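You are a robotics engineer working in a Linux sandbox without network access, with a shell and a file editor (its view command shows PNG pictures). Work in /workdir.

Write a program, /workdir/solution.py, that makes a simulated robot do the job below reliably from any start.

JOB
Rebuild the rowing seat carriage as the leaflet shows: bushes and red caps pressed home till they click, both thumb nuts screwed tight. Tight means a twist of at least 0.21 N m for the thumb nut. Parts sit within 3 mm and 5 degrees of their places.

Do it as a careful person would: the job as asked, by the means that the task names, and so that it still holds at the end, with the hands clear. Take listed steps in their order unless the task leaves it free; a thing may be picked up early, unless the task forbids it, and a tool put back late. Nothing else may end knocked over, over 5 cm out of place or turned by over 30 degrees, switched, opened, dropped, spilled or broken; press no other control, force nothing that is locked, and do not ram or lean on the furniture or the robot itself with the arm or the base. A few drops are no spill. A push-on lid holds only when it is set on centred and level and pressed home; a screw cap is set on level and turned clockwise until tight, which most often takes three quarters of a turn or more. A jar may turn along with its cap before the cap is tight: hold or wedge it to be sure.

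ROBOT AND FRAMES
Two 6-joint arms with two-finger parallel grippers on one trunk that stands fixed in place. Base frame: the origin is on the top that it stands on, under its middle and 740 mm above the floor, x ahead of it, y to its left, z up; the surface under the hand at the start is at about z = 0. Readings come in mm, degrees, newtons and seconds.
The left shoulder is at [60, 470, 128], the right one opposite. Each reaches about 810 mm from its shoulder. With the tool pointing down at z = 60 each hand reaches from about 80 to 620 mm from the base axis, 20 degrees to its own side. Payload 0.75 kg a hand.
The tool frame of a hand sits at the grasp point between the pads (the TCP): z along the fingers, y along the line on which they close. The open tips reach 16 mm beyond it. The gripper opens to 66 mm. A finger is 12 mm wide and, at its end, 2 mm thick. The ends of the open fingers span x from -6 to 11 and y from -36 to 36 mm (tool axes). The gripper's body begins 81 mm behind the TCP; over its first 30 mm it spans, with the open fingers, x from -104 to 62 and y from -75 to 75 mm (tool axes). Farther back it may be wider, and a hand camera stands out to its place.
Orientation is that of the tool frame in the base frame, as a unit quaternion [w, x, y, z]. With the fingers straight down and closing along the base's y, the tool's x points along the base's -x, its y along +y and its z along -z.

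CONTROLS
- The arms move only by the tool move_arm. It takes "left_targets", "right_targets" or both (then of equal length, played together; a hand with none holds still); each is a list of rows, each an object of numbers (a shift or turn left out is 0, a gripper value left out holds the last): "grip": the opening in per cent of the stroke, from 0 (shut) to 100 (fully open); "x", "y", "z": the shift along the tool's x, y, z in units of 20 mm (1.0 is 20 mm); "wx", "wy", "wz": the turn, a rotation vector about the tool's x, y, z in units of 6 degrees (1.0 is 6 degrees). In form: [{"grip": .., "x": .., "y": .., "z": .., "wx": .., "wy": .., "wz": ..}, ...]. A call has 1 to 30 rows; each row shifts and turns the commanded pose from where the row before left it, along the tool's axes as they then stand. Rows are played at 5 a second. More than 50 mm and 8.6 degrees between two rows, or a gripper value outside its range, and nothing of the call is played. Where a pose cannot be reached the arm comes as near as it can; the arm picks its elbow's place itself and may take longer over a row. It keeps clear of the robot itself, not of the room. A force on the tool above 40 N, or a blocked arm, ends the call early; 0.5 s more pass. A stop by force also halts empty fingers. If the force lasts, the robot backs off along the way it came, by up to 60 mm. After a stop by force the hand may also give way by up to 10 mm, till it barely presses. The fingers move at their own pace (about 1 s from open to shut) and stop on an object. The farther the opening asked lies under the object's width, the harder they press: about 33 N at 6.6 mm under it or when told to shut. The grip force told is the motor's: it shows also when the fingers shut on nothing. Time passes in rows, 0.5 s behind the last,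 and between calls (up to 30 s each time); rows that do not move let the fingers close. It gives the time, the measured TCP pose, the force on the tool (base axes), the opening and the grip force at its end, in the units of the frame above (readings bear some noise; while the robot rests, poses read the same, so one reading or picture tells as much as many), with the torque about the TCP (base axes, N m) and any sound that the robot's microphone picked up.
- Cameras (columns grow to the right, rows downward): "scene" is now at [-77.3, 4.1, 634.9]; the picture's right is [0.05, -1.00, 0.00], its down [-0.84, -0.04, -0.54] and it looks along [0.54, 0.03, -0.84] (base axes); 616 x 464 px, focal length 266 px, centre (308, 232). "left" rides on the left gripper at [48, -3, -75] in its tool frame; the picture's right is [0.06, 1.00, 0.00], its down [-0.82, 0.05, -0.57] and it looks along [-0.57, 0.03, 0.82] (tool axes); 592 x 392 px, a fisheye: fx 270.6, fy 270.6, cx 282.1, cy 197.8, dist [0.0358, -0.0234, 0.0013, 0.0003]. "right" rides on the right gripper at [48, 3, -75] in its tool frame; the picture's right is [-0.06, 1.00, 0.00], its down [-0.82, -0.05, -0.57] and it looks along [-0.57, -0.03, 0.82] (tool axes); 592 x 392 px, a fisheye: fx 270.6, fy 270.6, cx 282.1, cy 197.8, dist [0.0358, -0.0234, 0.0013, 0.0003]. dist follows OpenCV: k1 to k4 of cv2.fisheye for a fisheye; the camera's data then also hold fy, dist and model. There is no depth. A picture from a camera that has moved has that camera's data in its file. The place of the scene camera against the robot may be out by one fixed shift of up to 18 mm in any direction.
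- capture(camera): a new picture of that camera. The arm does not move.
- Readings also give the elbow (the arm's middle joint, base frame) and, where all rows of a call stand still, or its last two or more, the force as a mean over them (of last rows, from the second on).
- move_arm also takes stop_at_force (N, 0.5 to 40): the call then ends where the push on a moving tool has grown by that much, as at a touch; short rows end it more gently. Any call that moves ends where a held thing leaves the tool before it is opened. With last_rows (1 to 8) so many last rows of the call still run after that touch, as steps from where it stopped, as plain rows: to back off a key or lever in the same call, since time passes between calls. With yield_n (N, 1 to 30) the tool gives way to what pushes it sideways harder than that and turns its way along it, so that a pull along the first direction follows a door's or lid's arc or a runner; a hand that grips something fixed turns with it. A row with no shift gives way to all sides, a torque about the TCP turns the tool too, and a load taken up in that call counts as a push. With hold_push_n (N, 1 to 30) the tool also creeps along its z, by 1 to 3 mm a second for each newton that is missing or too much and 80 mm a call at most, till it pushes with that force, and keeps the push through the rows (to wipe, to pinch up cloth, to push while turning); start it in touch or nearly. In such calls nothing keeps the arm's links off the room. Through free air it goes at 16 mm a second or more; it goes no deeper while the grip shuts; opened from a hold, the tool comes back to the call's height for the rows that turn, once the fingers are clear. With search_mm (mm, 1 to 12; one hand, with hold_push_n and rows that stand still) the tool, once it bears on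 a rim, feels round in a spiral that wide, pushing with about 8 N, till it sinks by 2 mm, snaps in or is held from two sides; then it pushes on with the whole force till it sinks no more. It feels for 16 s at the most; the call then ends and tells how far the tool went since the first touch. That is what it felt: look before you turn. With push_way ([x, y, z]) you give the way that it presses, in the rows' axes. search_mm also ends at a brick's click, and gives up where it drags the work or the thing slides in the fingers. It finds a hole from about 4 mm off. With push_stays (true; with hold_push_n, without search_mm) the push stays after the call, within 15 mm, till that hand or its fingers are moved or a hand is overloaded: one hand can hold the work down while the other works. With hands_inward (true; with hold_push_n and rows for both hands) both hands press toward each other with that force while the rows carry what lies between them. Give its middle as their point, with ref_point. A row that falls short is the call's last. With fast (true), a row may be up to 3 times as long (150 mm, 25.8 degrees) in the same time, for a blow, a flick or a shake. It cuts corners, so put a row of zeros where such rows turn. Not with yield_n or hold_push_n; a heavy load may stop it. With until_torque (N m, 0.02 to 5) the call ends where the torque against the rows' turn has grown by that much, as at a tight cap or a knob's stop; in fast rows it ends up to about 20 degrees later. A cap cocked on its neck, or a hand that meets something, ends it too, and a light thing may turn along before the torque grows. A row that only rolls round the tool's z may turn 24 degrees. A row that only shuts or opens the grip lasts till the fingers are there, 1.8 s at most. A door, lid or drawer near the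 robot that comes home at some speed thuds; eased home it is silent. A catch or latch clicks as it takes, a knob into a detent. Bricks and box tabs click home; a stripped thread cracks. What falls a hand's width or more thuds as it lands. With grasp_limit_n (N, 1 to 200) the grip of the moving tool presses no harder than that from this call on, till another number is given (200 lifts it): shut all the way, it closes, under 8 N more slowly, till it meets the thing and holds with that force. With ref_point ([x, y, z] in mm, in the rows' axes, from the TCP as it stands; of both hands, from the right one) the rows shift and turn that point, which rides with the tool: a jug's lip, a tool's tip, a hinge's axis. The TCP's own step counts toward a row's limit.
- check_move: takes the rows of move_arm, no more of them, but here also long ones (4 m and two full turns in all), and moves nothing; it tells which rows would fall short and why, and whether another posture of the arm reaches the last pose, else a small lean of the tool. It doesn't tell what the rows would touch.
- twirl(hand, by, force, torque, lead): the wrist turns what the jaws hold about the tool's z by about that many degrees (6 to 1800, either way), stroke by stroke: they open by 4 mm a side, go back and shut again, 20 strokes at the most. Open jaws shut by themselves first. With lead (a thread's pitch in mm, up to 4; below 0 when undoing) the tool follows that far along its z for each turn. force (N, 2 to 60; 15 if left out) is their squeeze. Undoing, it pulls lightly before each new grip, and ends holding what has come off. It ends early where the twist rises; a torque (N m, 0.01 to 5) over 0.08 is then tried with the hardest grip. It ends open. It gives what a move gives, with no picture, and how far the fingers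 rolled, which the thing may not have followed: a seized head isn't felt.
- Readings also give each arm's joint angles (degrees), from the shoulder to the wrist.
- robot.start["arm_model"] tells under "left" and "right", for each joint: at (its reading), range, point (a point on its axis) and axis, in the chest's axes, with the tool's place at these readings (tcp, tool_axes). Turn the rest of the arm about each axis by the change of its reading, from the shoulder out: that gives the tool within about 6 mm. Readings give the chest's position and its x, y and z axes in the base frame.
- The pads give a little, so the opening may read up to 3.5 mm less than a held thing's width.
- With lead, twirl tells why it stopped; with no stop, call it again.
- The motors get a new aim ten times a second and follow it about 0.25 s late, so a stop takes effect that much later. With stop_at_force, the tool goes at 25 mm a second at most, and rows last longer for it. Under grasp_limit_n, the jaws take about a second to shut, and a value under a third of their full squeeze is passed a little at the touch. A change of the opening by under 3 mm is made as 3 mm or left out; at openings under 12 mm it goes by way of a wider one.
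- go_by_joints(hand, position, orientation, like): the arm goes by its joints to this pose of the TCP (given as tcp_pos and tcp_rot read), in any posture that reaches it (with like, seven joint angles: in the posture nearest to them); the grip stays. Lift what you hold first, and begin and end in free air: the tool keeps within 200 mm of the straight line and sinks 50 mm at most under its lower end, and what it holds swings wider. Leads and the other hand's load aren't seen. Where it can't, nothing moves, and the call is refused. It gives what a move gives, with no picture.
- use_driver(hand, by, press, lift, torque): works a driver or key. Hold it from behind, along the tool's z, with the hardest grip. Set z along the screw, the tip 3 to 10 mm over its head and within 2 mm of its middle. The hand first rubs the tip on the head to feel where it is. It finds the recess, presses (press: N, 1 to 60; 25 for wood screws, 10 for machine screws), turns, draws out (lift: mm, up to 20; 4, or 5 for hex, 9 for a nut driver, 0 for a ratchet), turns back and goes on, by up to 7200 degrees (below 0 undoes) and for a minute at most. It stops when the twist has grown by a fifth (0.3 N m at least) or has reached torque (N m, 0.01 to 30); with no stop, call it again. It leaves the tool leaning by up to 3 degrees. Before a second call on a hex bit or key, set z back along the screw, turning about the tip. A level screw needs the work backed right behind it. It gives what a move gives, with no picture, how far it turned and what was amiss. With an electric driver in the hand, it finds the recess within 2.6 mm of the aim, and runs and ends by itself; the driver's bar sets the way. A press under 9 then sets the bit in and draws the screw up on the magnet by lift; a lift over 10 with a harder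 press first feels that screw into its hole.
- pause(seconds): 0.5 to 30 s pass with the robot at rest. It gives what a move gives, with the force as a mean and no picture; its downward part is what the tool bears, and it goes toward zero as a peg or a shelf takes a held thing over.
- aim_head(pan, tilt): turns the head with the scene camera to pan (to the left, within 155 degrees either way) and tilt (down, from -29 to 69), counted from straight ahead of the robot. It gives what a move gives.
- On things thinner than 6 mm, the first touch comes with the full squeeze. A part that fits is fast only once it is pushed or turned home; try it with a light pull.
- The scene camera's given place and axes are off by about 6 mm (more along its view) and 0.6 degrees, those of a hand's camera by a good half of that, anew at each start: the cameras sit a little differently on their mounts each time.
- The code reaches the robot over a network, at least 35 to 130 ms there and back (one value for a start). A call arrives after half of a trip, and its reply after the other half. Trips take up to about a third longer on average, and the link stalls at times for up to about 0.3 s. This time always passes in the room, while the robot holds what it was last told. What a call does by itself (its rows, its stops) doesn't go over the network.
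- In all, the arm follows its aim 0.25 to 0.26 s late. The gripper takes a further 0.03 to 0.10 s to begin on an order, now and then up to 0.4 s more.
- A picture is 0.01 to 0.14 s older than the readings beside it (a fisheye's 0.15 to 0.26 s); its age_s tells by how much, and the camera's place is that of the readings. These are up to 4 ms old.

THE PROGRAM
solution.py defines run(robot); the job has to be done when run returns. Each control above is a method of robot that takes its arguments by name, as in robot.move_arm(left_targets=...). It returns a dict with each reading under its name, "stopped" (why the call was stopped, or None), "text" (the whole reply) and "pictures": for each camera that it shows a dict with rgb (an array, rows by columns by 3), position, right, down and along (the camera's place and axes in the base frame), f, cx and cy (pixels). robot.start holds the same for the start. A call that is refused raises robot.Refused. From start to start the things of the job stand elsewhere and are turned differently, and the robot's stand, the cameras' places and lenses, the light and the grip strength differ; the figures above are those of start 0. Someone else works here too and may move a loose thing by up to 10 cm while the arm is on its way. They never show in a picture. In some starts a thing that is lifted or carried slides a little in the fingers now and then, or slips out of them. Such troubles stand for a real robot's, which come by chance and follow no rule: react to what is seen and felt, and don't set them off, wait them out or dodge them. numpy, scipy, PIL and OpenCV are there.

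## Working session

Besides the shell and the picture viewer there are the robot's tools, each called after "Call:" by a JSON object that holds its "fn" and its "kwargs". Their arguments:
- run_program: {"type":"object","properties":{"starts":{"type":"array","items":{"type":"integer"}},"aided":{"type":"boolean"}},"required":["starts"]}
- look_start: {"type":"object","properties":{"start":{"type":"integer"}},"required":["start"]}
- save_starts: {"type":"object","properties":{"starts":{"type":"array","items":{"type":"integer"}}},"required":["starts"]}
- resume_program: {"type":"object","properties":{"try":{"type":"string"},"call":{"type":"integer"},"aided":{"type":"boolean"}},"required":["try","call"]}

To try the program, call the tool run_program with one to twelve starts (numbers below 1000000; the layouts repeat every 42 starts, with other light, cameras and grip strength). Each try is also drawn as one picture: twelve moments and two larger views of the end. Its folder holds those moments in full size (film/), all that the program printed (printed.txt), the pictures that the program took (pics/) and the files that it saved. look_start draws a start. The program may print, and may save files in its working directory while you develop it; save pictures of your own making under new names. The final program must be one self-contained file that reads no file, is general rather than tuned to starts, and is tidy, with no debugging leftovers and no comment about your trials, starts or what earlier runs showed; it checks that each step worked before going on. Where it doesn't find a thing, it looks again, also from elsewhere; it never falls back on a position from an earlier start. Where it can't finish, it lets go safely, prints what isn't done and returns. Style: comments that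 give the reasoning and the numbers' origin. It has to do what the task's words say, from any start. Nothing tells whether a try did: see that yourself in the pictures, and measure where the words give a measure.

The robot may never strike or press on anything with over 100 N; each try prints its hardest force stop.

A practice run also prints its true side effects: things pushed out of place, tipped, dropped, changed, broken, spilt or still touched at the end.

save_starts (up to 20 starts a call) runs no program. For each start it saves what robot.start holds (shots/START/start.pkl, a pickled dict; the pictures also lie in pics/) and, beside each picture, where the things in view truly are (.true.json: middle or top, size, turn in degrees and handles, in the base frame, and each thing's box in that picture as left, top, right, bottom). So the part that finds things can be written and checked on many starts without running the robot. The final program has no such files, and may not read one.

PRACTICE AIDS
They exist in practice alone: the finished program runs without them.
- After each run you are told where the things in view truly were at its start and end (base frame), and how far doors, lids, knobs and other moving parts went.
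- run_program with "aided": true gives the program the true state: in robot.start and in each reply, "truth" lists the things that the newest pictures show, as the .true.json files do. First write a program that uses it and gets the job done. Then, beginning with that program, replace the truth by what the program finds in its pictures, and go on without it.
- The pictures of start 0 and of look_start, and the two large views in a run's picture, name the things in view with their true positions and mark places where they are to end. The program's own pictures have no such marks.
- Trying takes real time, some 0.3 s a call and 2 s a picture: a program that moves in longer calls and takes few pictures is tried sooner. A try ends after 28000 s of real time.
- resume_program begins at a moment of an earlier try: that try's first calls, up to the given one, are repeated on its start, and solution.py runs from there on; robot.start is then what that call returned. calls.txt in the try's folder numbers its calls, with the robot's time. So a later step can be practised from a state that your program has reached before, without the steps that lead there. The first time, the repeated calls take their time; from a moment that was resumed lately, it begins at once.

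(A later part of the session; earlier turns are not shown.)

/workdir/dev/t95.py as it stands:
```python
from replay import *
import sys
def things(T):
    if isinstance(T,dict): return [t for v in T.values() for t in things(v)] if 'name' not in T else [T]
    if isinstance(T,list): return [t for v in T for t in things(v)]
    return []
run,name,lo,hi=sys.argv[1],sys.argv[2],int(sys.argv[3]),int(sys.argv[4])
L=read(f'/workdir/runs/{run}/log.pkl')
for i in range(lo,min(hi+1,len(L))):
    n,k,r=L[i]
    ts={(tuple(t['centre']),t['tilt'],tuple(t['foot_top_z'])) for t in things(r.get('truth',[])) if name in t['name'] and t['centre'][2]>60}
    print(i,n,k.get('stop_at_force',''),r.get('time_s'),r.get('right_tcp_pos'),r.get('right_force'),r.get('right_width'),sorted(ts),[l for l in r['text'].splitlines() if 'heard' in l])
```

```bash
cd /workdir; sed -n '/STEP 13/,$p' runs/029_start56/notes.txt | cut -c1-220 | grep -vE "settle|candidate|sees"; cd dev; python3 t95.py 029_start56 "push cap" 584 640 | cut -c1-200
```

```text
[576 p123 t960] STEP 13 push cap
[579 p124 t966]    near 1.00 [ 1.3  1.9  0.6  0.  -0.  -0. ]
[581 p124 t969]    reach [0.9 2.4 1.3] [1.8 0.1 0.4] [0.1, -1.8, 1.8] 
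[582 p124 t970]    grip 16.80 32.20 [1.2, -1.4, 1.5]
[584 p125 t971]    load push cap 1.00 [ 0.2 -0.2 18.2] [  0.7  -0.1 -57.3] 16.80
[586 p126 t974]    load push cap 1.00 [ 0.6 -0.2 17.7] [  0.6   0.  -57.3] 16.80
[586 p126 t974]    frame right 0.97 80 [-0.2 -0.3  1.  -0.2 -0.   0. ]
[591 p126 t981]    reach [ 1.1  1.3 -3.4] [ 0.4 -1.   0. ] [-1.7, -1.5, -1.6] stopp
[591 p126 t981]    cap at [ -1.1  -1.3 100.9]
[592 p126 t984]    bear 10 False [-1.1, -2.4, -1.5]  [-0.1 -0.6 -5.3  1.2 -0.6  0. ]
[593 p126 t988]    bear 26 False [-2.3, -3.2, -1.9]  [ 0.1 -0.3 -5.   1.1 -0.9  0.1]
[594 p126 t991]    bear 29 False [-1.4, -2.8, -1.2]  [-0.6 -1.3 -8.3  1.  -0.6 -0.1]
[594 p126 t991] TROUBLE the push cap does not go over its pin 
[598 p127 t997]    load push cap 1.00 [ 0.2 -0.2 18. ] [  0.7  -0.  -57.3] 16.80
[598 p127 t997]    frame right 0.95 57 [ 0.1  0.9 -0.9  0.1  0.   0.1]
[600 p128 t1000]    load push cap 1.00 [ 0.2 -0.1 18. ] [  0.8  -0.1 -57.3] 16.80
[600 p128 t1000]    frame right 0.88 90 [-0.4 -0.1 -1.  -0.   0.  -0.3]
[602 p129 t1005]    load push cap 1.00 [ 0.2 -0.2 18.1] [  0.8  -0.  -57.3] 16.80
[602 p129 t1005]    frame right 0.88 52 [ 1.2 -1.1  0.5 -0.1  0.   0.1]
[603 p130 t1005]    load push cap 1.00 [ 0.2 -0.2 18. ] [  0.8  -0.  -57.3] 16.80
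[605 p131 t1010]    load push cap 0.96 [ 0.7 -0.2 17.5] [  0.6   0.  -57.3] 16.80
[605 p131 t1010]    frame right 0.80 87 [ 0.4  0.3 -0.8  0.2 -0.  -0.2]
[607 p131 t1014]    reach [0.7 0.4 1.3] [ 0.9 -0.2 -0.2] [0.0, -1.6, 4.5] 
[607 p131 t1014]    cap at [-0.7 -0.4 96.2]
[608 p131 t1017]    bear 10 True [-2.2, -5.3, -6.4]  [-0.2  0.2 -0.4 -0.   0.  -0. ]
[611 p132 t1019]    check 0.98 [-0.6 -0.5  0.3  0.  -0.  -0. ]
[611 p132 t1019]    check 0.97 [-0.9 -0.5  0.9  0.1 -0.  -0. ]
[611 p132 t1019] STEP 14 push cap
[613 p133 t1023] loose
[617 p135 t1029]    near 1.00 [-1.3 -0.2 -0.1 -0.  -0.1 -0. ]
[619 p135 t1032]    reach [0.5 0.6 2.5] [ 0.8 -1.1  0.2] [0.2, -0.2, 0.3] 
[620 p135 t1033]    grip 17.20 31.30 [-1.6, -1.0, 2.1]
[622 p136 t1035]    load push cap 1.00 [ 1.4 -0.1 18. ] [  1.4   0.1 -57.3] 17.20
[624 p137 t1038]    load push cap 0.96 [ 1.4 -0.1 18.2] [  1.5   0.  -57.3] 17.20
[624 p137 t1038]    frame right 0.94 71 [-0.6  0.8 -0.3 -0.1  0.2 -0.1]
[627 p137 t1043]    reach [ 0.6 -1.   0.3] [ 0.9  0.3 -0.1] [-0.2, 1.5, 1.6] 
[627 p137 t1043]    cap at [-0.6  1.  97.2]
[628 p137 t1046]    bear 10 False [-2.7, -0.8, -0.1]  [-0.3 -0.2 -2.6  0.1 -0.1  0. ]
[629 p137 t1048]    bear 26 False [-0.4, -2.3, -2.0]  [ 0.1 -0.3 -0.5  0.3 -0.3  0.1]
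[630 p137 t1052]    bear 29 False [-1.0, -1.2, -1.1]  [ 0.1  0.1 -0.3  0.2 -0.2  0.2]
[633 p138 t1054]    check 0.98 [-0.8  0.4  1.3 -0.  -0.1 -0. ]
[633 p138 t1054]    check 0.98 [-1.   0.2  1.9 -0.  -0.1 -0. ]
[636 p138 t1060]    bear 29.00 True [-1.0, -2.6, -0.9]  [-0.8  0.1 -1.2  0.5 -0.2  0.3]
[639 p139 t1063]    check 0.93 [-0.4  0.1 -0.2  0.1 -0.   0. ]
[639 p139 t1063]    check 0.93 [-0.6 -0.1  0.5  0.1 -0.  -0. ]
584 capture  None None None None [] []
585 move_arm  974.2 [280.6, -39.9, 145.2] [0.0, 0.7, 2.0] 16.8 [((281.0, -42.0, 135.0), 1, (127.0, 143.0))] []
586 capture  None None None None [((281.0, -42.0, 135.0), 1, (126.0, 143.0))] []
587 move_arm  976.0 [281.4, -39.8, 128.3] [1.7, 4.0, 0.2] 16.8 [((282.0, -42.0, 118.0), 2, (110.0, 126.0))] []
588 move_arm  977.2 [279.1, -41.7, 128.6] [0.3, 1.8, -0.5] 16.8 [((279.0, -44.0, 118.0), 2, (110.0, 127.0))] []
589 move_arm  978.3 [280.3, -41.6, 128.8] [-0.1, 0.9, -1.0] 16.8 [((280.0, -44.0, 118.0), 2, (110.0, 127.0))] []
590 move_arm  979.5 [280.6, -39.5, 128.9] [1.8, 3.6, -0.3] 16.8 [((281.0, -42.0, 119.0), 2, (110.0, 127.0))] []
591 move_arm 6 981.4 [279.6, -41.6, 118.6] [-1.7, -1.5, -1.6] 16.8 [((280.0, -44.0, 108.0), 1, (100.0, 116.0))] []
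592 move_arm  984.5 [279.8, -40.8, 117.8] [-1.1, -2.4, -1.5] 16.8 [((280.0, -44.0, 108.0), 1, (99.0, 116.0))] []
593 move_arm  987.7 [279.7, -40.5, 117.4] [-2.3, -3.2, -1.9] 16.8 [((280.0, -44.0, 107.0), 3, (99.0, 116.0))] []
594 move_arm  990.8 [280.3, -39.2, 120.7] [-1.4, -2.8, -1.2] 16.8 [((280.0, -42.0, 111.0), 4, (102.0, 119.0))] []
595 move_arm  992.2 [280.8, -37.2, 158.9] [0.5, -0.4, -2.7] 16.8 [((281.0, -40.0, 149.0), 3, (140.0, 157.0))] []
596 go_by_joints  993.0 [280.2, -37.3, 159.2] [0.3, -2.0, -0.4] 16.8 [((280.0, -40.0, 149.0), 3, (140.0, 158.0))] []
597 move_arm  997.0 [316.8, -77.4, 176.5] [2.9, 3.3, 1.1] 16.8 [((317.0, -82.0, 167.0), 1, (158.0, 175.0))] []
598 capture  None None None None [((317.0, -82.0, 167.0), 1, (158.0, 175.0))] []
599 move_arm  999.9 [290.4, -82.8, 177.6] [1.0, 3.7, 1.4] 16.8 [((292.0, -86.0, 167.0), 10, (157.0, 177.0))] []
600 capture  None None None None [((292.0, -86.0, 167.0), 10, (157.0, 177.0))] []
601 move_arm  1004.8 [332.0, -140.4, 167.0] [2.4, 3.2, -0.1] 16.8 [((332.0, -141.0, 157.0), 26, (145.0, 168.0))] []
602 capture  None None None None [((332.0, -141.0, 157.0), 26, (145.0, 168.0))] []
603 capture  None None None None [((332.0, -141.0, 157.0), 26, (145.0, 168.0))] []
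604 move_arm  1009.9 [279.3, -38.0, 147.0] [-1.9, -5.3, -0.8] 16.8 [((279.0, -42.0, 137.0), 1, (128.0, 145.0))] []
605 capture  None None None None [((279.0, -42.0, 137.0), 1, (128.0, 145.0))] []
606 move_arm  1011.7 [280.0, -39.9, 131.4] [2.8, 4.3, 0.1] 16.8 [((280.0, -44.0, 121.0), 1, (113.0, 129.0))] []
607 move_arm 6 1013.7 [279.5, -39.9, 114.7] [0.0, -1.6, 4.5] 16.8 [((280.0, -44.0, 104.0), 1, (96.0, 113.0))] []
608 move_arm  1016.7 [279.9, -39.8, 114.2] [-2.2, -5.3, -6.4] 16.8 [((280.0, -44.0, 104.0), 0, (96.0, 112.0))] ['heard: snap']
609 move_arm  1017.6 [279.5, -36.9, 116.6] [-1.3, -1.3, -1.4] 29.0 [((280.0, -44.0, 103.0), 0, (95.0, 111.0))] []
610 move_arm  1019.2 [281.2, -35.6, 151.3] [0.0, 0.7, -2.5] 29.0 [((280.0, -44.0, 103.0), 0, (95.0, 111.0))] []
611 capture  None None None None [((280.0, -44.0, 103.0), 0, (95.0, 111.0))] []
612 move_arm  1023.3 [230.4, -470.4, 330.5] [1.6, 0.9, 1.7] 29.0 [((280.0, -44.0, 103.0), 0, (95.0, 111.0))] []
613 capture  None None None None [((280.0, -44.0, 103.0), 0, (95.0, 111.0))] []
614 move_arm  1027.0 [436.9, -201.4, 101.6] [-1.6, -2.0, 0.3] 66.0 [((280.0, -44.0, 103.0), 0, (95.0, 111.0))] []
615 capture  None None None None [((280.0, -44.0, 103.0), 0, (95.0, 111.0))] []
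616 move_arm  1028.9 [437.8, -200.7, 52.8] [1.0, -0.3, 1.4] 30.0 [((280.0, -44.0, 103.0), 0, (95.0, 111.0))] []
617 capture  None None None None [((280.0, -44.0, 103.0), 0, (95.0, 111.0))] []
618 move_arm  1030.4 [435.6, -200.3, 38.9] [1.1, 0.5, 0.9] 30.0 [((280.0, -44.0, 103.0), 0, (95.0, 111.0))] []
619 move_arm 8.0 1032.2 [436.3, -201.3, 17.3] [0.2, -0.2, 0.3] 30.0 [((280.0, -44.0, 103.0), 0, (95.0, 111.0))] []
620 move_arm  1033.3 [436.2, -201.4, 16.9] [-1.6, -1.0, 2.1] 17.2 [((280.0, -44.0, 103.0), 0, (95.0, 111.0))] []
621 move_arm  1034.7 [437.7, -201.1, 41.0] [-0.1, 0.4, -1.4] 17.2 [((280.0, -44.0, 103.0), 0, (95.0, 111.0))] []
622 capture  None None None None [((280.0, -44.0, 103.0), 0, (95.0, 111.0))] []
623 move_arm  1037.7 [278.7, -108.9, 145.7] [0.1, 0.8, 1.6] 17.2 [((278.0, -115.0, 136.0), 1, (128.0, 144.0)), ((280.0, -44.0, 103.0), 0, (95.0, 111.0))] []
624 capture  None None None None [((278.0, -115.0, 136.0), 1, (128.0, 144.0)), ((280.0, -44.0, 103.0), 0, (95.0, 111.0))] []
625 move_arm  1039.5 [280.0, -110.0, 128.7] [2.3, 3.8, 0.4] 17.2 [((280.0, -116.0, 118.0), 1, (110.0, 127.0)), ((280.0, -44.0, 103.0), 0, (95.0, 111.0))] []
626 move_arm  1040.7 [280.1, -112.0, 128.3] [0.7, 3.1, 0.3] 17.2 [((280.0, -118.0, 118.0), 1, (110.0, 126.0)), ((280.0, -44.0, 103.0), 0, (95.0, 111.0))] []
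627 move_arm 6 1042.6 [280.0, -110.2, 115.7] [-0.2, 1.5, 1.6] 17.2 [((280.0, -117.0, 106.0), 1, (97.0, 114.0)), ((280.0, -44.0, 103.0), 0, (95.0, 111.0))] []
628 move_arm  1045.6 [280.3, -109.9, 116.3] [-2.7, -0.8, -0.1] 17.2 [((280.0, -116.0, 106.0), 1, (98.0, 114.0)), ((280.0, -44.0, 103.0), 0, (95.0, 111.0))] []
629 move_arm  1048.5 [280.1, -109.5, 114.2] [-0.4, -2.3, -2.0] 17.2 [((280.0, -116.0, 105.0), 1, (97.0, 114.0)), ((280.0, -44.0, 103.0), 0, (95.0, 111.0))] []
630 move_arm  1051.5 [280.0, -109.6, 113.9] [-1.0, -1.2, -1.1] 17.2 [((280.0, -116.0, 105.0), 1, (97.0, 113.0)), ((280.0, -44.0, 103.0), 0, (95.0, 111.0))] []
631 move_arm  1052.4 [280.0, -109.1, 114.7] [-0.5, -0.4, -1.6] 29.0 [((280.0, -116.0, 105.0), 0, (97.0, 113.0)), ((280.0, -44.0, 103.0), 0, (95.0, 111.0))] []
632 move_arm  1054.0 [281.4, -107.7, 150.6] [-0.2, -0.2, -1.6] 29.0 [((280.0, -116.0, 105.0), 0, (97.0, 113.0)), ((280.0, -44.0, 103.0), 0, (95.0, 111.0))] []
633 capture  None None None None [((280.0, -116.0, 105.0), 0, (97.0, 113.0)), ((280.0, -44.0, 103.0), 0, (95.0, 111.0))] []
634 move_arm  1055.5 [280.8, -111.2, 154.7] [2.5, 3.9, 0.1] 5.9 [((280.0, -116.0, 105.0), 0, (97.0, 113.0)), ((280.0, -44.0, 103.0), 0, (95.0, 111.0))] []
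635 move_arm  1056.8 [281.0, -111.7, 140.6] [1.6, 2.1, 0.7] 5.9 [((280.0, -116.0, 105.0), 0, (97.0, 113.0)), ((280.0, -44.0, 103.0), 0, (95.0, 111.0))] []
636 move_arm  1060.4 [282.1, -111.2, 129.2] [-1.0, -2.6, -0.9] 5.9 [((280.0, -116.0, 103.0), 0, (95.0, 111.0)), ((280.0, -44.0, 103.0), 0, (95.0, 111.0))] ['heard: snap']
637 move_arm  1061.8 [283.4, -110.1, 158.5] [-0.2, 0.4, -1.7] 5.9 [((280.0, -116.0, 103.0), 0, (95.0, 111.0)), ((280.0, -44.0, 103.0), 0, (95.0, 111.0))] []
638 move_arm  1063.3 [284.6, -109.4, 161.8] [0.9, 2.5, -0.8] 65.7 [((280.0, -116.0, 103.0), 0, (95.0, 111.0)), ((280.0, -44.0, 103.0), 0, (95.0, 111.0))] []
639 capture  None None None None [((280.0, -116.0, 103.0), 0, (95.0, 111.0)), ((280.0, -44.0, 103.0), 0, (95.0, 111.0))] []
640 move_arm  1067.0 [229.0, -468.2, 328.9] [1.8, 1.3, 1.9] 65.7 [((280.0, -116.0, 103.0), 0, (95.0, 111.0)), ((280.0, -44.0, 103.0), 0, (95.0, 111.0))] []
```

```bash
cd /workdir; ls; wc -l src/*; cp -r src src_run029 2>/dev/null; cat src/70_job.py
```

```text
__pycache__
build.py
dev
pics
runs
shots
solution.py
src
src_ctx3
src_run020
src_run023
src_run024
src_run025
src_run027
start0
tmp
    91 src/10_base.py
   212 src/20_view.py
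   429 src/30_arm.py
    91 src/40_things.py
   226 src/45_parts.py
    68 src/47_plate.py
   233 src/50_room.py
   393 src/60_hand.py
   639 src/70_job.py
  2382 total


# ------------------------------------------------------------------ fetching parts

class Bench:
    """Both hands and what they know of the table: finds a part and gets it into the right hand."""

    def __init__(self, robot):
        self.robot, self.belief = robot, Belief()
        self.room = Room(self.belief)
        self.left, self.right = self.hands = [Hand(robot, hand, self.room) for hand in ("left", "right")]
        self.failed = []        # the tool poses from which going for the wanted part has come to nothing
        self.searches = 0       # how often the whole table has been searched for it
        # The last two come from a picture in which a fit degenerates; another look is the cure for them, too.
        self.mishaps = Trouble, robot.Refused, ValueError, cv2.error

    def scene_pose(self, stated, state):
        return nudge(stated, state[self.belief.at["scene"]])

    def scene(self):
        return View(self.robot.capture(camera="scene")["pictures"]["scene"])

    def survey(self):
        """Find the frame and the parts, and learn the errors of both arms."""
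        belief = self.belief
        for hand in self.hands:
            hand.find_fingers(self.robot.start["pictures"][hand.hand])
            hand.jump(hand.home)
        for pan, tilt in ((0, 60), (-15, 52), (15, 66)):
            self.robot.aim_head(pan=pan, tilt=tilt)
            view = self.scene()
            rough = spot_frame(view)
            if rough is not None:
                break
        else:
            raise Trouble("the frame is not in sight")
        belief.mean[belief.at["frame"]] = rough

        def place_of(state):
            return invert(self.scene_pose(view.pose, state)) @ belief.frame(state)

        start = search_edges(view, DECK_EDGES, place_of, belief.mean, belief.cov, greyness(view), (4, 3, 2))
        fit = fit_edges(view, lambda _: DECK_EDGES, place_of, belief.mean, belief.cov, (3, 2, 1.5), to_wood, start)
        say("scene frame", fit.share, fit.state[:9])  #DEV
        belief.mean, belief.cov = fit.state, fit.cov
        self.study(view)
        for hand in self.hands:
            hand.get_bearings()
            hand.rest()
        self.study(view)

    def study(self, scene):
        """List the parts and map the table anew from a picture of the scene camera."""
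        room, view = self.room, scene.without([])
        view.pose = self.scene_pose(scene.pose, self.belief.mean)
        room.clear()
        if not room.lid and not self.holder(PLATE):
            off_tray = (abs(carry(invert(self.belief.frame()), GROUND)[..., :2]) > TRAY_HALF).any(-1)
            place = spot_plate(view, off_tray & (length(GROUND - self.right.chain.shoulder) < 720))
            room.loose += [] if place is None else [Part(PLATE, place)]
        room.notice(view)
        room.carve(view)
        say("loose", *[f"{p.kind.name} {p.middle[:2].round()} {off_upright(p.axis):.0f} {p.score:.2f};" for p in room.loose if p.score > .5])  #DEV

    def overview(self):
        for hand in self.hands:
            hand.rest()
        self.study(self.scene())

    def holder(self, kind):
        return next((hand for hand in self.hands if hand.load is not None and hand.load.kind is kind), None)

    def use(self, hand):
        """Only one arm is over the table at a time."""
        (self.left if hand is self.right else self.right).rest()
        return hand

    def take_note(self, view):
        self.room.notice(view, 320)
        self.room.carve(view, 450)
        say("   sees", *[f"{p.kind.name} {p.middle} {off_upright(p.axis):.0f} {p.score:.2f};" for p in self.room.loose if p.close or p.kind in self.room.upset])  #DEV

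    def look_round(self, point, aside=0.0):
        """Look down on a place with the nearer hand, or with the right one wherever that reaches."""
        hand = self.right if length(point[:2] - self.right.chain.shoulder[:2]) < 600 else self.left
        view = self.use(hand).look_down(point * [1, 1, 0], 175, aside)
        # What seemed to be clutter from afar may turn out to be open table with the part on it.
        self.room.carve(view, 450)
        self.take_note(view)

    def search(self, kind):
        """Ever wider looks for a part that is missing; yields after each."""
        self.overview()
        yield True
        self.room.upset.add(kind)
        self.overview()
        yield True
        middle = self.belief.frame()[:3, 3]
        spots = [spot for spot in GROUND[15::35, 20::35].reshape(-1, 3) if self.room.on_table(spot)]
        spots.sort(key=lambda spot: length(spot - middle))
        for point, aside in [(middle, 70), (middle, -70), *zip(spots, repeat(0))]:
            self.look_round(point, aside)
            yield True
        self.failed, self.searches = [], self.searches + 1

    def failures(self, part):
        return [tool for tool in self.failed if length(part.middle - tool[:3, 3]) < 12 + part.kind.radius]

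    def candidate(self, kind):
        """The part of this kind that is easiest to take, the hand for it, and the grasp's yaw and tilt; or None."""
        best = 90, None
        for hand, part in product((self.right, self.left), (part for part in self.room.loose if part.kind is kind)):
            cell, failed = cells_of(part.middle), self.failures(part)
            if (part.sure or self.room.top[cell]) and not (part.close and self.room.clutter[cell]):
                # The left hand has to pass the part on, a poor match may be no part at all,
                # and one that has fallen on the frame is in the way.
                doubt = 18 * len(failed) if part.sure else 40 * len(failed) + 90 * ramp(part.score, 0.7, 0.25)
                in_the_way = part.middle[2] > DECK and part.sure
                extra = 3 * (hand is self.left) + doubt - 8 * part.close - 25 * in_the_way
                cost, *grasp = hand.best_grasp(part, best[0] - extra, failed)
                if grasp[0] is not None:
                    best = cost + extra, (part, hand, *grasp)
        if best[1]: say("candidate", kind.name, best[0], best[1][1].hand, best[1][0].middle, best[1][0].axis, best[1][0].score, *best[1][2:])  #DEV
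        return best[1]

    def measure(self, view, part):
        """Refine the pose of a part that lies loose. Gives the share of its edges that fit."""
        kind, upset = part.kind, part.kind in self.room.upset
        view = view.without(self.room.silhouettes(view, self.room.on_frame()))

        def fitted(place):
            start = Part(kind, place)
            spread = [4, 4, 2, 6, 6, 12] if start.lies else [4, 4, 2, 0.3, 0.3, 10 if kind.flutes else 0]
            place, share = fit_part(view, view.pose, start, spread)
            # An outline may fit in a wrong attitude, but the colours do not. Highlights miscolour up to a tenth.
            if upset and kind.hub:
                share -= 2 * max(miscoloured(view, view.pose, kind, place) - 0.1, 0)
            return share * (0.5 if upset and wrong_end(view, view.pose, kind, place) else 1), place

        # A part that may have fallen is tried the other way round, and then in every attitude.
        others = [[part.end_for_end()] * (not (kind.reversible or part.ends_known)),
                  [part.resting(axes, view.pose[:3, 3]) for axes in kind.attitudes(30)]]
        share, place = fitted(part.place)
        for starts, enough, better in zip(others * upset, (1, 0.72), (0.04, 0.12)):
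            if starts and share < enough:
                other = max(map(fitted, starts), key=lambda fit: fit[0])
                say("   other", share, other[0], other[1][:3, 2])  #DEV
                share, place = other if other[0] > share + better else (share, place)
        say("   near", share, step_to(place, part.place))  #DEV
        if share > 0.45:
            part.place, part.ends_known = place, share > 0.62
        return share

    def go_for(self, part, hand, yaw, tilt):
        """One step toward a round part: a look from near, or a look from nearer still and the grasp.

        False if the step has shown nothing that is worth going on with.
        """
        kind = part.kind
        self.use(hand)
        if not part.close:
            self.take_note(hand.look_from(hand.above(part, hand.grasp(part, yaw, min(tilt, 24)), 85 - kind.height)))
            return any(other.close and other.kind is kind and length(other.middle - part.middle) < 30 + 30 * part.lies
                       for other in self.room.loose)
        share = self.measure(hand.look_from(hand.above(part, hand.grasp(part, yaw, tilt), 22), kind.opening), part)
        # A part that may lie any way is matched more easily by chance. In poor light the edges may
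        # never be clear; the part's colour has then placed it well enough.
        if share < (0.6 if part.lies else 0.45) and not (len(self.failures(part)) > 1 and part.score > 0.75):
            part.close = False
            return False
        _, *grasp = hand.best_grasp(part)
        if grasp[0] is None:
            return False
        tool, axis = hand.grasp(part, *grasp), part.axis
        # The arm's errors change with its posture, so a grasp from elsewhere needs a look of its own.
        if length(step_to(tool, hand.tool())[3:]) > 50:
            self.measure(hand.look_from(hand.above(part, tool, 22), kind.opening), part)
            if part.axis @ axis < 0.9:
                return False
            tool = hand.grasp(part, grasp[0] + part.lies * wrap(heading(part.axis) - heading(axis)), grasp[1])
        hand.take(part, tool)
        self.room.loose.remove(part)
        hand.withdraw(25)
        return True

    def pick(self, kind):
        """Take a round part of this kind with either hand."""
        search = self.search(kind)
        for _ in range(80):
            choice, worthwhile = self.candidate(kind), False
            if choice is None:
                if next(search, False):
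                    continue
                break
            part, _, *grasp = choice
            try:
                worthwhile = self.go_for(*choice)
            finally:
                if not worthwhile:
                    self.failed.append(pose(part.middle, leaning(*grasp)))
                    if len(self.failures(part)) > 1:
                        self.room.upset.add(kind)
            if self.holder(kind):
                return
        raise Trouble(f"no {kind.name} is found within reach")

    def pick_plate(self):
        """Find out which side the plate's flange is on and how it leans, and take it by the flange."""
        hand = self.use(self.right)
        for aside in (0, 60, -60, 120):
            part = next((part for part in self.room.loose if part.kind is PLATE), None)
            if part is not None:
                view = hand.look_down(part.middle, 190, aside)
                part.place, share = max((fit_part(view, view.pose, Part(PLATE, part.place @ pose(axes=turn(Z * yaw))),
                                                  [8, 8, 8, 6, 6, 4], reaches=(12, 8, 5, 3, 2)) for yaw in (0, 180)),
                                        key=lambda fit: fit[1])
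                say("   plate", share, part.middle, part.axis * 57.3, heading(part.place[:3, 0]))  #DEV
                if share > 0.72:
                    break
            self.overview()
        else:
            raise Trouble("the side plate is not found")
        part.close = True
        self.take_note(view)
        _, *grasp = hand.best_grasp(part)
        say("candidate plate", _, *grasp)  #DEV
        if grasp[0] is None:
            raise Trouble("the side plate is out of reach")
        view = hand.look_from(hand.above(part, hand.grasp(part, *grasp), 25), PLATE.opening)
        place, share = fit_part(view, view.pose, part, [3, 3, 3, 2, 2, 1])
        say("   near", share, step_to(place, part.place))  #DEV
        if share < 0.6:
            raise Trouble("the side plate is no longer where it was")
        part.place = place
        hand.take(part, hand.grasp(part, *grasp))
        self.room.loose.remove(part)
        # A corner that lies against one of the robot's feet would catch on it, so the plate is drawn away as it rises.
        away = sum((part.middle - place[:3, 3]) * [1, 1, 0]
                   * (shape.distance(carry(invert(place) @ part.place, PLATE.hull)).min() < 15)
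                   for place, shape in Room.BODY)
        hand.withdraw(50, Z + 0.6 * unit(away))
        say("   lifted", away, hand.width, hand.reading["right_force"])  #DEV
        # Flat between the pads, the flange reads 0.2 to 0.5 mm thinner than it is.
        if hand.width > PLATE.thickness + 0.2:
            raise Trouble("the side plate has twisted in the fingers")

    def hand_over(self, hand):
        """Put the held part down where the right hand can best take it."""
        spots = GROUND[::5, ::5].reshape(-1, 3)
        spots = spots[(length(spots - self.right.chain.shoulder) < 570) & (length(spots - hand.chain.shoulder) < 700)]
        spots = spots[self.room.on_table(spots)]
        # A gripper that is tilted far needs more room.
        askew = abs(hand.skew(hand.load.kind, hand.load.axis)) > 20
        room = self.room.clearance(spots[:, None] + (60 if askew else 15) * spokes(8) + 5 * Z).min(1)
        way = length(spots - hand.tool()[:3, 3]) + length(spots - self.belief.frame()[:3, 3])
        points, best, wanted = gripper_points(round(hand.width + 11)), (80, None), 1.2
        for index in np.argsort(way + 20 * (40 - room))[:60]:
            tools = {yaw: hand.setting_down(spots[index], yaw) for yaw in range(0, 360, 30)}
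            cramped = (40 - room[index]) / 8
            for cost, yaw in sorted((hand.awkwardness(tool, points) + cramped, yaw) for yaw, tool in tools.items()):
                part = hand.as_left(tools[yaw])
                more, *grasp = self.right.best_grasp(part, best[0] - cost)
                if grasp[0] is not None:
                    best, wanted = (cost + more, (spots[index], yaw)), 7 if part.lies else 1.2
                if not part.lies:
                    break
            if best[0] < wanted:
                break
        if best[1] is None:
            raise Trouble("no free place to put a part down")
        say("hand over", *best)  #DEV
        hand.put_down(*best[1])

    def fetch(self, kind):
        """Get a part of this kind into the right hand, held from straight above."""
        for _ in range(8):
            if not self.holder(kind):
                self.pick_plate() if kind is PLATE else self.pick(kind)
            hand = self.use(self.holder(kind))
            hand.look()
            if kind is PLATE or (hand is self.right and off_upright(-hand.load.axis) < 8):
< truncated lines 310-382 >
...   def feel_for_pin(self, push):
        self.right.play([{}] * 3, hold_push_n=push, search_mm=4)
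        say("   search", self.right.reading["stopped"], *[l for l in self.right.reading["text"].splitlines() if "first touch" in l or "heard" in l], invert(self.belief.frame())[:3] @ self.right.carried.place[:, 3])  #DEV
        self.right.check_load()

    def lower(self, step, yaw):
        """Lower the held part over its pin as far as it slides."""
        hand, plate = self.right, step.kind is PLATE
        bores = [[pin.x, pin.y, 0] for pin in AXLES + THIN_PINS] if plate else [[0, 0, 0]]
        low = max(step.pin.smooth, step.seat + step.proud + 3)
        for attempt in range(2 if plate else 4):
            if attempt:
                self.feel_for_pin(8)
            hand.reach(self.holding_at(step, step.seat + step.proud - 2, yaw), 4, force=10 if plate else 14)
            if plate or hand.carried.place[2, 3] > low:
                # What rests on a pin's end or shoulder twists in the pads, which only the camera can tell.
                hand.look()
            if carry(hand.carried.place, bores)[:, 2].max() < low:
                return
        raise Trouble(f"the {step.kind.name} does not go over its pin")

    def push_on(self, step, yaw):
        """Set the held cap on its pin lightly, as a hard push on its rim would tip it in the fingers, and push it on.

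        These pushes stay under the robot's limit, at which it might back off and take the cap along.
        """
        hand = self.right

        def on_rim():
            return not hand.clicked and hand.carried.place[2, 3] > step.pin.top - 2

        hand.reach(self.holding_at(step, step.seat + step.proud - 3, yaw), 4, force=6)
        say("   cap at", carry(invert(self.belief.frame()), hand.carried.place[:3, 3]) - [step.pin.x, step.pin.y, 0])  #DEV
        for force in (10, 26, 29):
            if on_rim():
                self.feel_for_pin(8)
            if not hand.clicked:
                hand.bear_down(shifted(hand.tool(), (step.seat - hand.carried.place[2, 3]) * Z), force)
        if on_rim():
            raise Trouble("the push cap does not go over its pin")

    def start_thread(self, step, yaw):
        """Set the held nut on its axle, lean on it lightly, and turn it about its own axis to take the thread."""
        hand = self.right
        # The soft arm presses with 1.5 N for each mm that its aim lies too deep; a stop by force would undo that push.
        hand.slide(self.holding_at(step, step.pin.top - 6, yaw), pace=3)
        touch, start, path = hand.carried.place[2, 3], hand.angles, []
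        say("   set on", touch, hand.reading["right_force"], hand.reading["stopped"], carry(invert(self.belief.frame()), hand.carried.place[:3, 3]))  #DEV
        # The wrist alone turns it: a large joint that reversed would lift it off.
        for turned in np.linspace(0, min(200, 150 - start[5]), 26):
            angles = hand.spared(hand.solve(self.holding_at(step, touch, yaw - turned)), start, np.array([6, 6]))
            path.append(np.r_[start[:3], angles[3:]])
        hand.follow(path, until_torque=self.TWIST)
        hand.bias[:] = 0
        self.turned += hand.angles[5] - start[5]
        say("   thread", touch, self.turned, hand.reading["stopped"], carry(invert(self.belief.frame()), hand.carried.place[:3, 3]))  #DEV
        # A nut that has taken its thread stands on the axle's middle. Any other would fall when it is let go.
        view, lid = hand.look(), self.room.lid.place
        plate, share = fit_part(view, view.pose, Part(PLATE, self.belief.frame() @ lid), [3, 3, 3, 0.7, 0.7, 0.7])
        x, y, _ = carry(lid @ invert(plate), hand.carried.place[:3, 3])
        say("   on axle", share, np.array([x - step.pin.x, y - step.pin.y, _]))  #DEV
        aside = np.hypot(x - step.pin.x, y - step.pin.y) > (3 if share > 0.55 else 5.5)
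        if self.turned < 250 and (aside or hand.carried.place[2, 3] > touch + 2.5):
            hand.roll(-self.turned - 5, 12)
            raise Trouble("the thumb nut has not taken its thread")

    def tighten(self):
        """Turn on in small steps, as the wrist adds up to 0.3 N m a degree. True once the twist reads enough twice."""
        hand, firm = self.right, 0
        for _ in range(32):
            if firm < 2 and hand.angles[5] < 168:
                hand.roll(0 if firm else 0.8)
                firm = firm + 1 if hand.twist > self.TWIST else 0
                say("   tighten", hand.angles[5], hand.twist)  #DEV
        return firm == 2

    def screw(self, step):
        """Screw down the nut that is between the fingers, stroke by stroke. True once it is tight."""
        hand = self.right
        for _ in range(9):
            # Going back by whole flutes, the pads meet the knob as they left it.
            hand.grip(NUT.opening - 2)
            hand.roll(-45 * ((hand.angles[5] + 168) // 45))
            facing = heading(-hand.tool()[:3, 0])
            hand.settle(pose(self.on_pin(step, step.seat + 14 + TIP)[:3, 3], leaning(facing)), 1)
            hand.grip(0)
            if not hand.holds(NUT):
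                break
            # A stop takes 0.3 s, so the stroke that may reach the seat is a slow one.
            before = hand.angles[5]
            free = hand.roll(150 - before, 24 if self.turned < self.THREAD - 450 else 9, until_torque=0.2)
            tight = not free and self.tighten()
            self.turned += hand.angles[5] - before
            say("   stroke", self.turned, free, tight, hand.width, 100 * hand.reading["right_torque"][2], *[l for l in hand.reading["text"].splitlines() if "heard" in l])  #DEV
            if tight:
                # One that stops well before the end of its thread has met something other than its seat.
                return self.turned > self.THREAD - 500
        return False

    def put_on(self, step, yaw):
        """Bring the held part down on its pin, let it go, and note whether it was felt or heard to be home."""
        hand, kind = self.right, step.kind
        {NUT: self.start_thread, CAP: self.push_on}.get(kind, self.lower)(step, yaw)
        height, hand.load = hand.carried.place[2, 3], None
        self.home = hand.clicked if step.proud else height < step.seat + 5
        self.mount(step)
        if kind is NUT:
            self.home = self.screw(step)
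        hand.grip(kind.opening - 1)
        clear = max(step.pin.top, max(height, step.seat) + kind.height) + (48 if kind is PLATE else 22)
        hand.withdraw(clear - carry(hand.tool(), TIP * Z)[2])

    def mount(self, step):
        self.mounted = Part(step.kind, pose([step.pin.x, step.pin.y, step.seat]))
        self.room.fitted.append(self.mounted)

    def unmount(self):
        self.room.fitted.remove(self.mounted)
        self.mounted = None

    def press(self, step, tried):
        """Press a bush or a cap home with the fingertips, from a side not yet tried. True if it clicked."""
        hand, top = self.right, step.seat + step.kind.height
        # On a bush the tips stand on the flange, either side of the axle's end.
        opening = 17 if step.kind is BUSH else 6
        yaw = self.best_yaw(step, lambda yaw: self.tips_at(step, top, yaw), opening, tried)
        hand.travel(hand.nearest(self.tips_at(step, top + step.proud + 22, yaw)), opening)
        tried.append(heading(-hand.tool()[:3, 0]))
        hand.settle(hand.raised(self.tips_at(step, top + step.proud, yaw), 7))
        hand.clicked = False
        for force in self.PUSHES:
            if not hand.clicked:
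                hand.bear_down(self.tips_at(step, top, yaw), force)
        hand.withdraw(top + step.proud + 25 - carry(hand.tool(), TIP * Z)[2])
        return hand.clicked

    def see_on_pin(self, view, step, heights, spread):
        """The best fit, as (share, Part), of a part that stands on its pin at about one of these heights."""
        fits = [(0, None)]
        for height in heights:
            place, share = fit_part(view, view.pose, Part(step.kind, self.on_pin(step, height)), spread)
            say("   check", share, step_to(place, self.on_pin(step, step.seat)))  #DEV
            if length(place[:2, 3] - self.on_pin(step, 0)[:2, 3]) < 5:
                fits.append((share, Part(step.kind, place)))
        return max(fits, key=lambda fit: fit[0])

    def inspect(self, step):
        """The part that is seen on a pin, or None. Looks from a second and third side if need be."""
        hand, kind, tried, views = self.right, step.kind, [], []
        spread = np.array([1.5, 1.5, 4, 2, 2, 1] if kind is PLATE else [1, 1, 4, 0.3, 0.3, 10 if kind.flutes else 0])
        for look in range(3):
            if look or length(hand.tool()[:2, 3] - self.on_pin(step, 0)[:2, 3]) > 70:
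                yaw = self.best_yaw(step, lambda yaw: self.tips_at(step, 125, yaw), STROKE, tried)
                height = 200 if kind is PLATE else step.pin.top + kind.height / 2 + 37
                views.append(hand.look_from(self.tips_at(step, height, yaw)))
            else:
                if hand.width < kind.opening - 3:
                    hand.grip(STROKE)
                views.append(hand.look())
            tried.append(heading(-hand.tool()[:3, 0]))
            share, part = self.see_on_pin(views[-1], step, (step.seat, step.seat + (step.proud or 10)), spread)
            if share > 0.5:
                return part
        # It may have cocked and stuck farther up. So loose a fit has to hold in two views.
        heights = np.arange(step.pin.top - 4, step.seat, -13)
        fits = sorted((self.see_on_pin(view, step, heights, spread + [1.5, 1.5, 3, 9, 9, 0]) for view in views),
                      key=lambda fit: -fit[0])
        (best, part), (second, other) = fits[:2]
        return part if best > 0.6 and second > 0.45 and length(part.middle - other.middle) < 8 else None

    def secure(self, step):
        """See that the part on a pin is down on its seat and, where it has to be, pressed or screwed fast."""
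        kind, pressed = step.kind, []
        if kind is BUSH and not self.home:
            self.home = self.press(step, pressed)
        for _ in range(5):
            part = self.inspect(step)
            if part is None and self.home:
                return
            if part is None:
                self.unmount()
                self.room.upset.add(kind)
                self.lost_at = self.on_pin(step, 0)[:3, 3]
                raise Trouble(f"the {kind.name} is not on its pin")
            # The eye judges a height to about 3 mm, so it overrules the hand only where it clearly differs.
            high = carry(part.place, kind.hull)[:, 2].max() - step.seat - kind.height
            if (self.home and high < 7) or (not step.proud and high < 4):
                return
            if kind not in (BUSH, CAP):
                self.regrip(step, part)
            elif high < 3 and len(pressed) > 3:
                # What is low and has stayed silent under the hardest pushes from four sides has clicked unheard.
                return
            else:
                self.home = self.press(step, pressed)
        raise Trouble(f"the {kind.name} does not go home")

    def regrip(self, step, part):
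        """Take a part again that has stuck on its pin or is not yet tight, and go on with it."""
        hand = self.right
        yaw = (hand.best_grasp(part)[1] if step.kind is PLATE else
               self.best_yaw(step, lambda yaw: hand.grasp(part, yaw, 0), step.kind.opening))
        tool, gap = hand.grasp(part, yaw, 0), max(25, step.pin.top + 20 - part.middle[2])
        hand.travel(hand.nearest(hand.above(part, tool, gap)), step.kind.opening)
        hand.take(part, tool)
        self.unmount()
        self.put_on(step, heading((invert(self.belief.frame()) @ part.place)[:3, 0]) * (step.kind is not PLATE))

    def recover(self, step):
        """Get the hands clear after a mishap, and find out where things now are."""
        fell = None
        for hand in self.hands:
            if hand.load is not None and not hand.holds(hand.load.kind):
                fell, hand.load = hand.carried, None
                self.room.upset.add(fell.kind)
                self.lost_at = fell.middle
            hand.get_clear()
        if fell and self.mounted is None and length(fell.middle[:2] - self.on_pin(step, 0)[:2, 3]) < 80:
            self.use(self.right)
            if self.inspect(step):
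                self.mount(step)
        if self.mounted is not None:
            return
        if self.holder(PLATE):
            # A plate that does not hang as it should, or has failed three times, is taken anew.
            if self.right.load.close and len(self.tried) % 3:
                return
            self.right.put_back()
        elif self.right.load is not None and self.tried:
            # If it fails from two sides, the fault is more likely in the hold than in the aim.
            if len(self.tried) % 2 == 0:
                self.hand_over(self.right)
            self.right.get_bearings()
            return
        self.overview()
        if self.lost_at is not None:
            point, self.lost_at = self.lost_at, None
            self.look_round(point)

    def do(self, step):
        self.mounted, self.home, self.tried, self.turned = None, False, [], 0.0
        self.failed, self.searches, self.lost_at, trouble = [], 0, None, None
        for _ in range(10):
            try:
                if trouble:
                    self.recover(step)
                if self.mounted is None:
                    self.fetch(step.kind)
                    self.turned = 0.0
                    self.put_on(step, self.aim(step))
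                self.secure(step)
                return
            except self.mishaps as error:
                trouble = error
                say("TROUBLE", error, "" if isinstance(error, Trouble) else __import__("traceback").format_exc())  #DEV
            if self.searches > 1:
                break
        raise Trouble(trouble)

    def finish(self):
        """Put back what is still held, and take both hands away."""
        for hand in self.hands:
            with suppress(*self.mishaps):
                if hand.load is not None:
                    self.use(hand).put_back()
        for hand in self.hands:
            with suppress(*self.mishaps):
                if self.room.field is not None:
                    hand.rest()


def run(robot):
    robot = logged(robot)  #DEV
    job, done = Job(robot), 0
    try:
        job.survey()
        for step in STEPS:
            say("STEP", done, step.kind.name); checkpoint(job, done)  #DEV
            job.do(step)
            done += 1
            if step.kind is PLATE:
                # What lay under the plate is now in sight.
                job.overview()
    except job.mishaps as trouble:
        print(f"Stopped: {trouble}. Not done: {', '.join(step.kind.name for step in STEPS[done:])}.")
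    job.finish()
```

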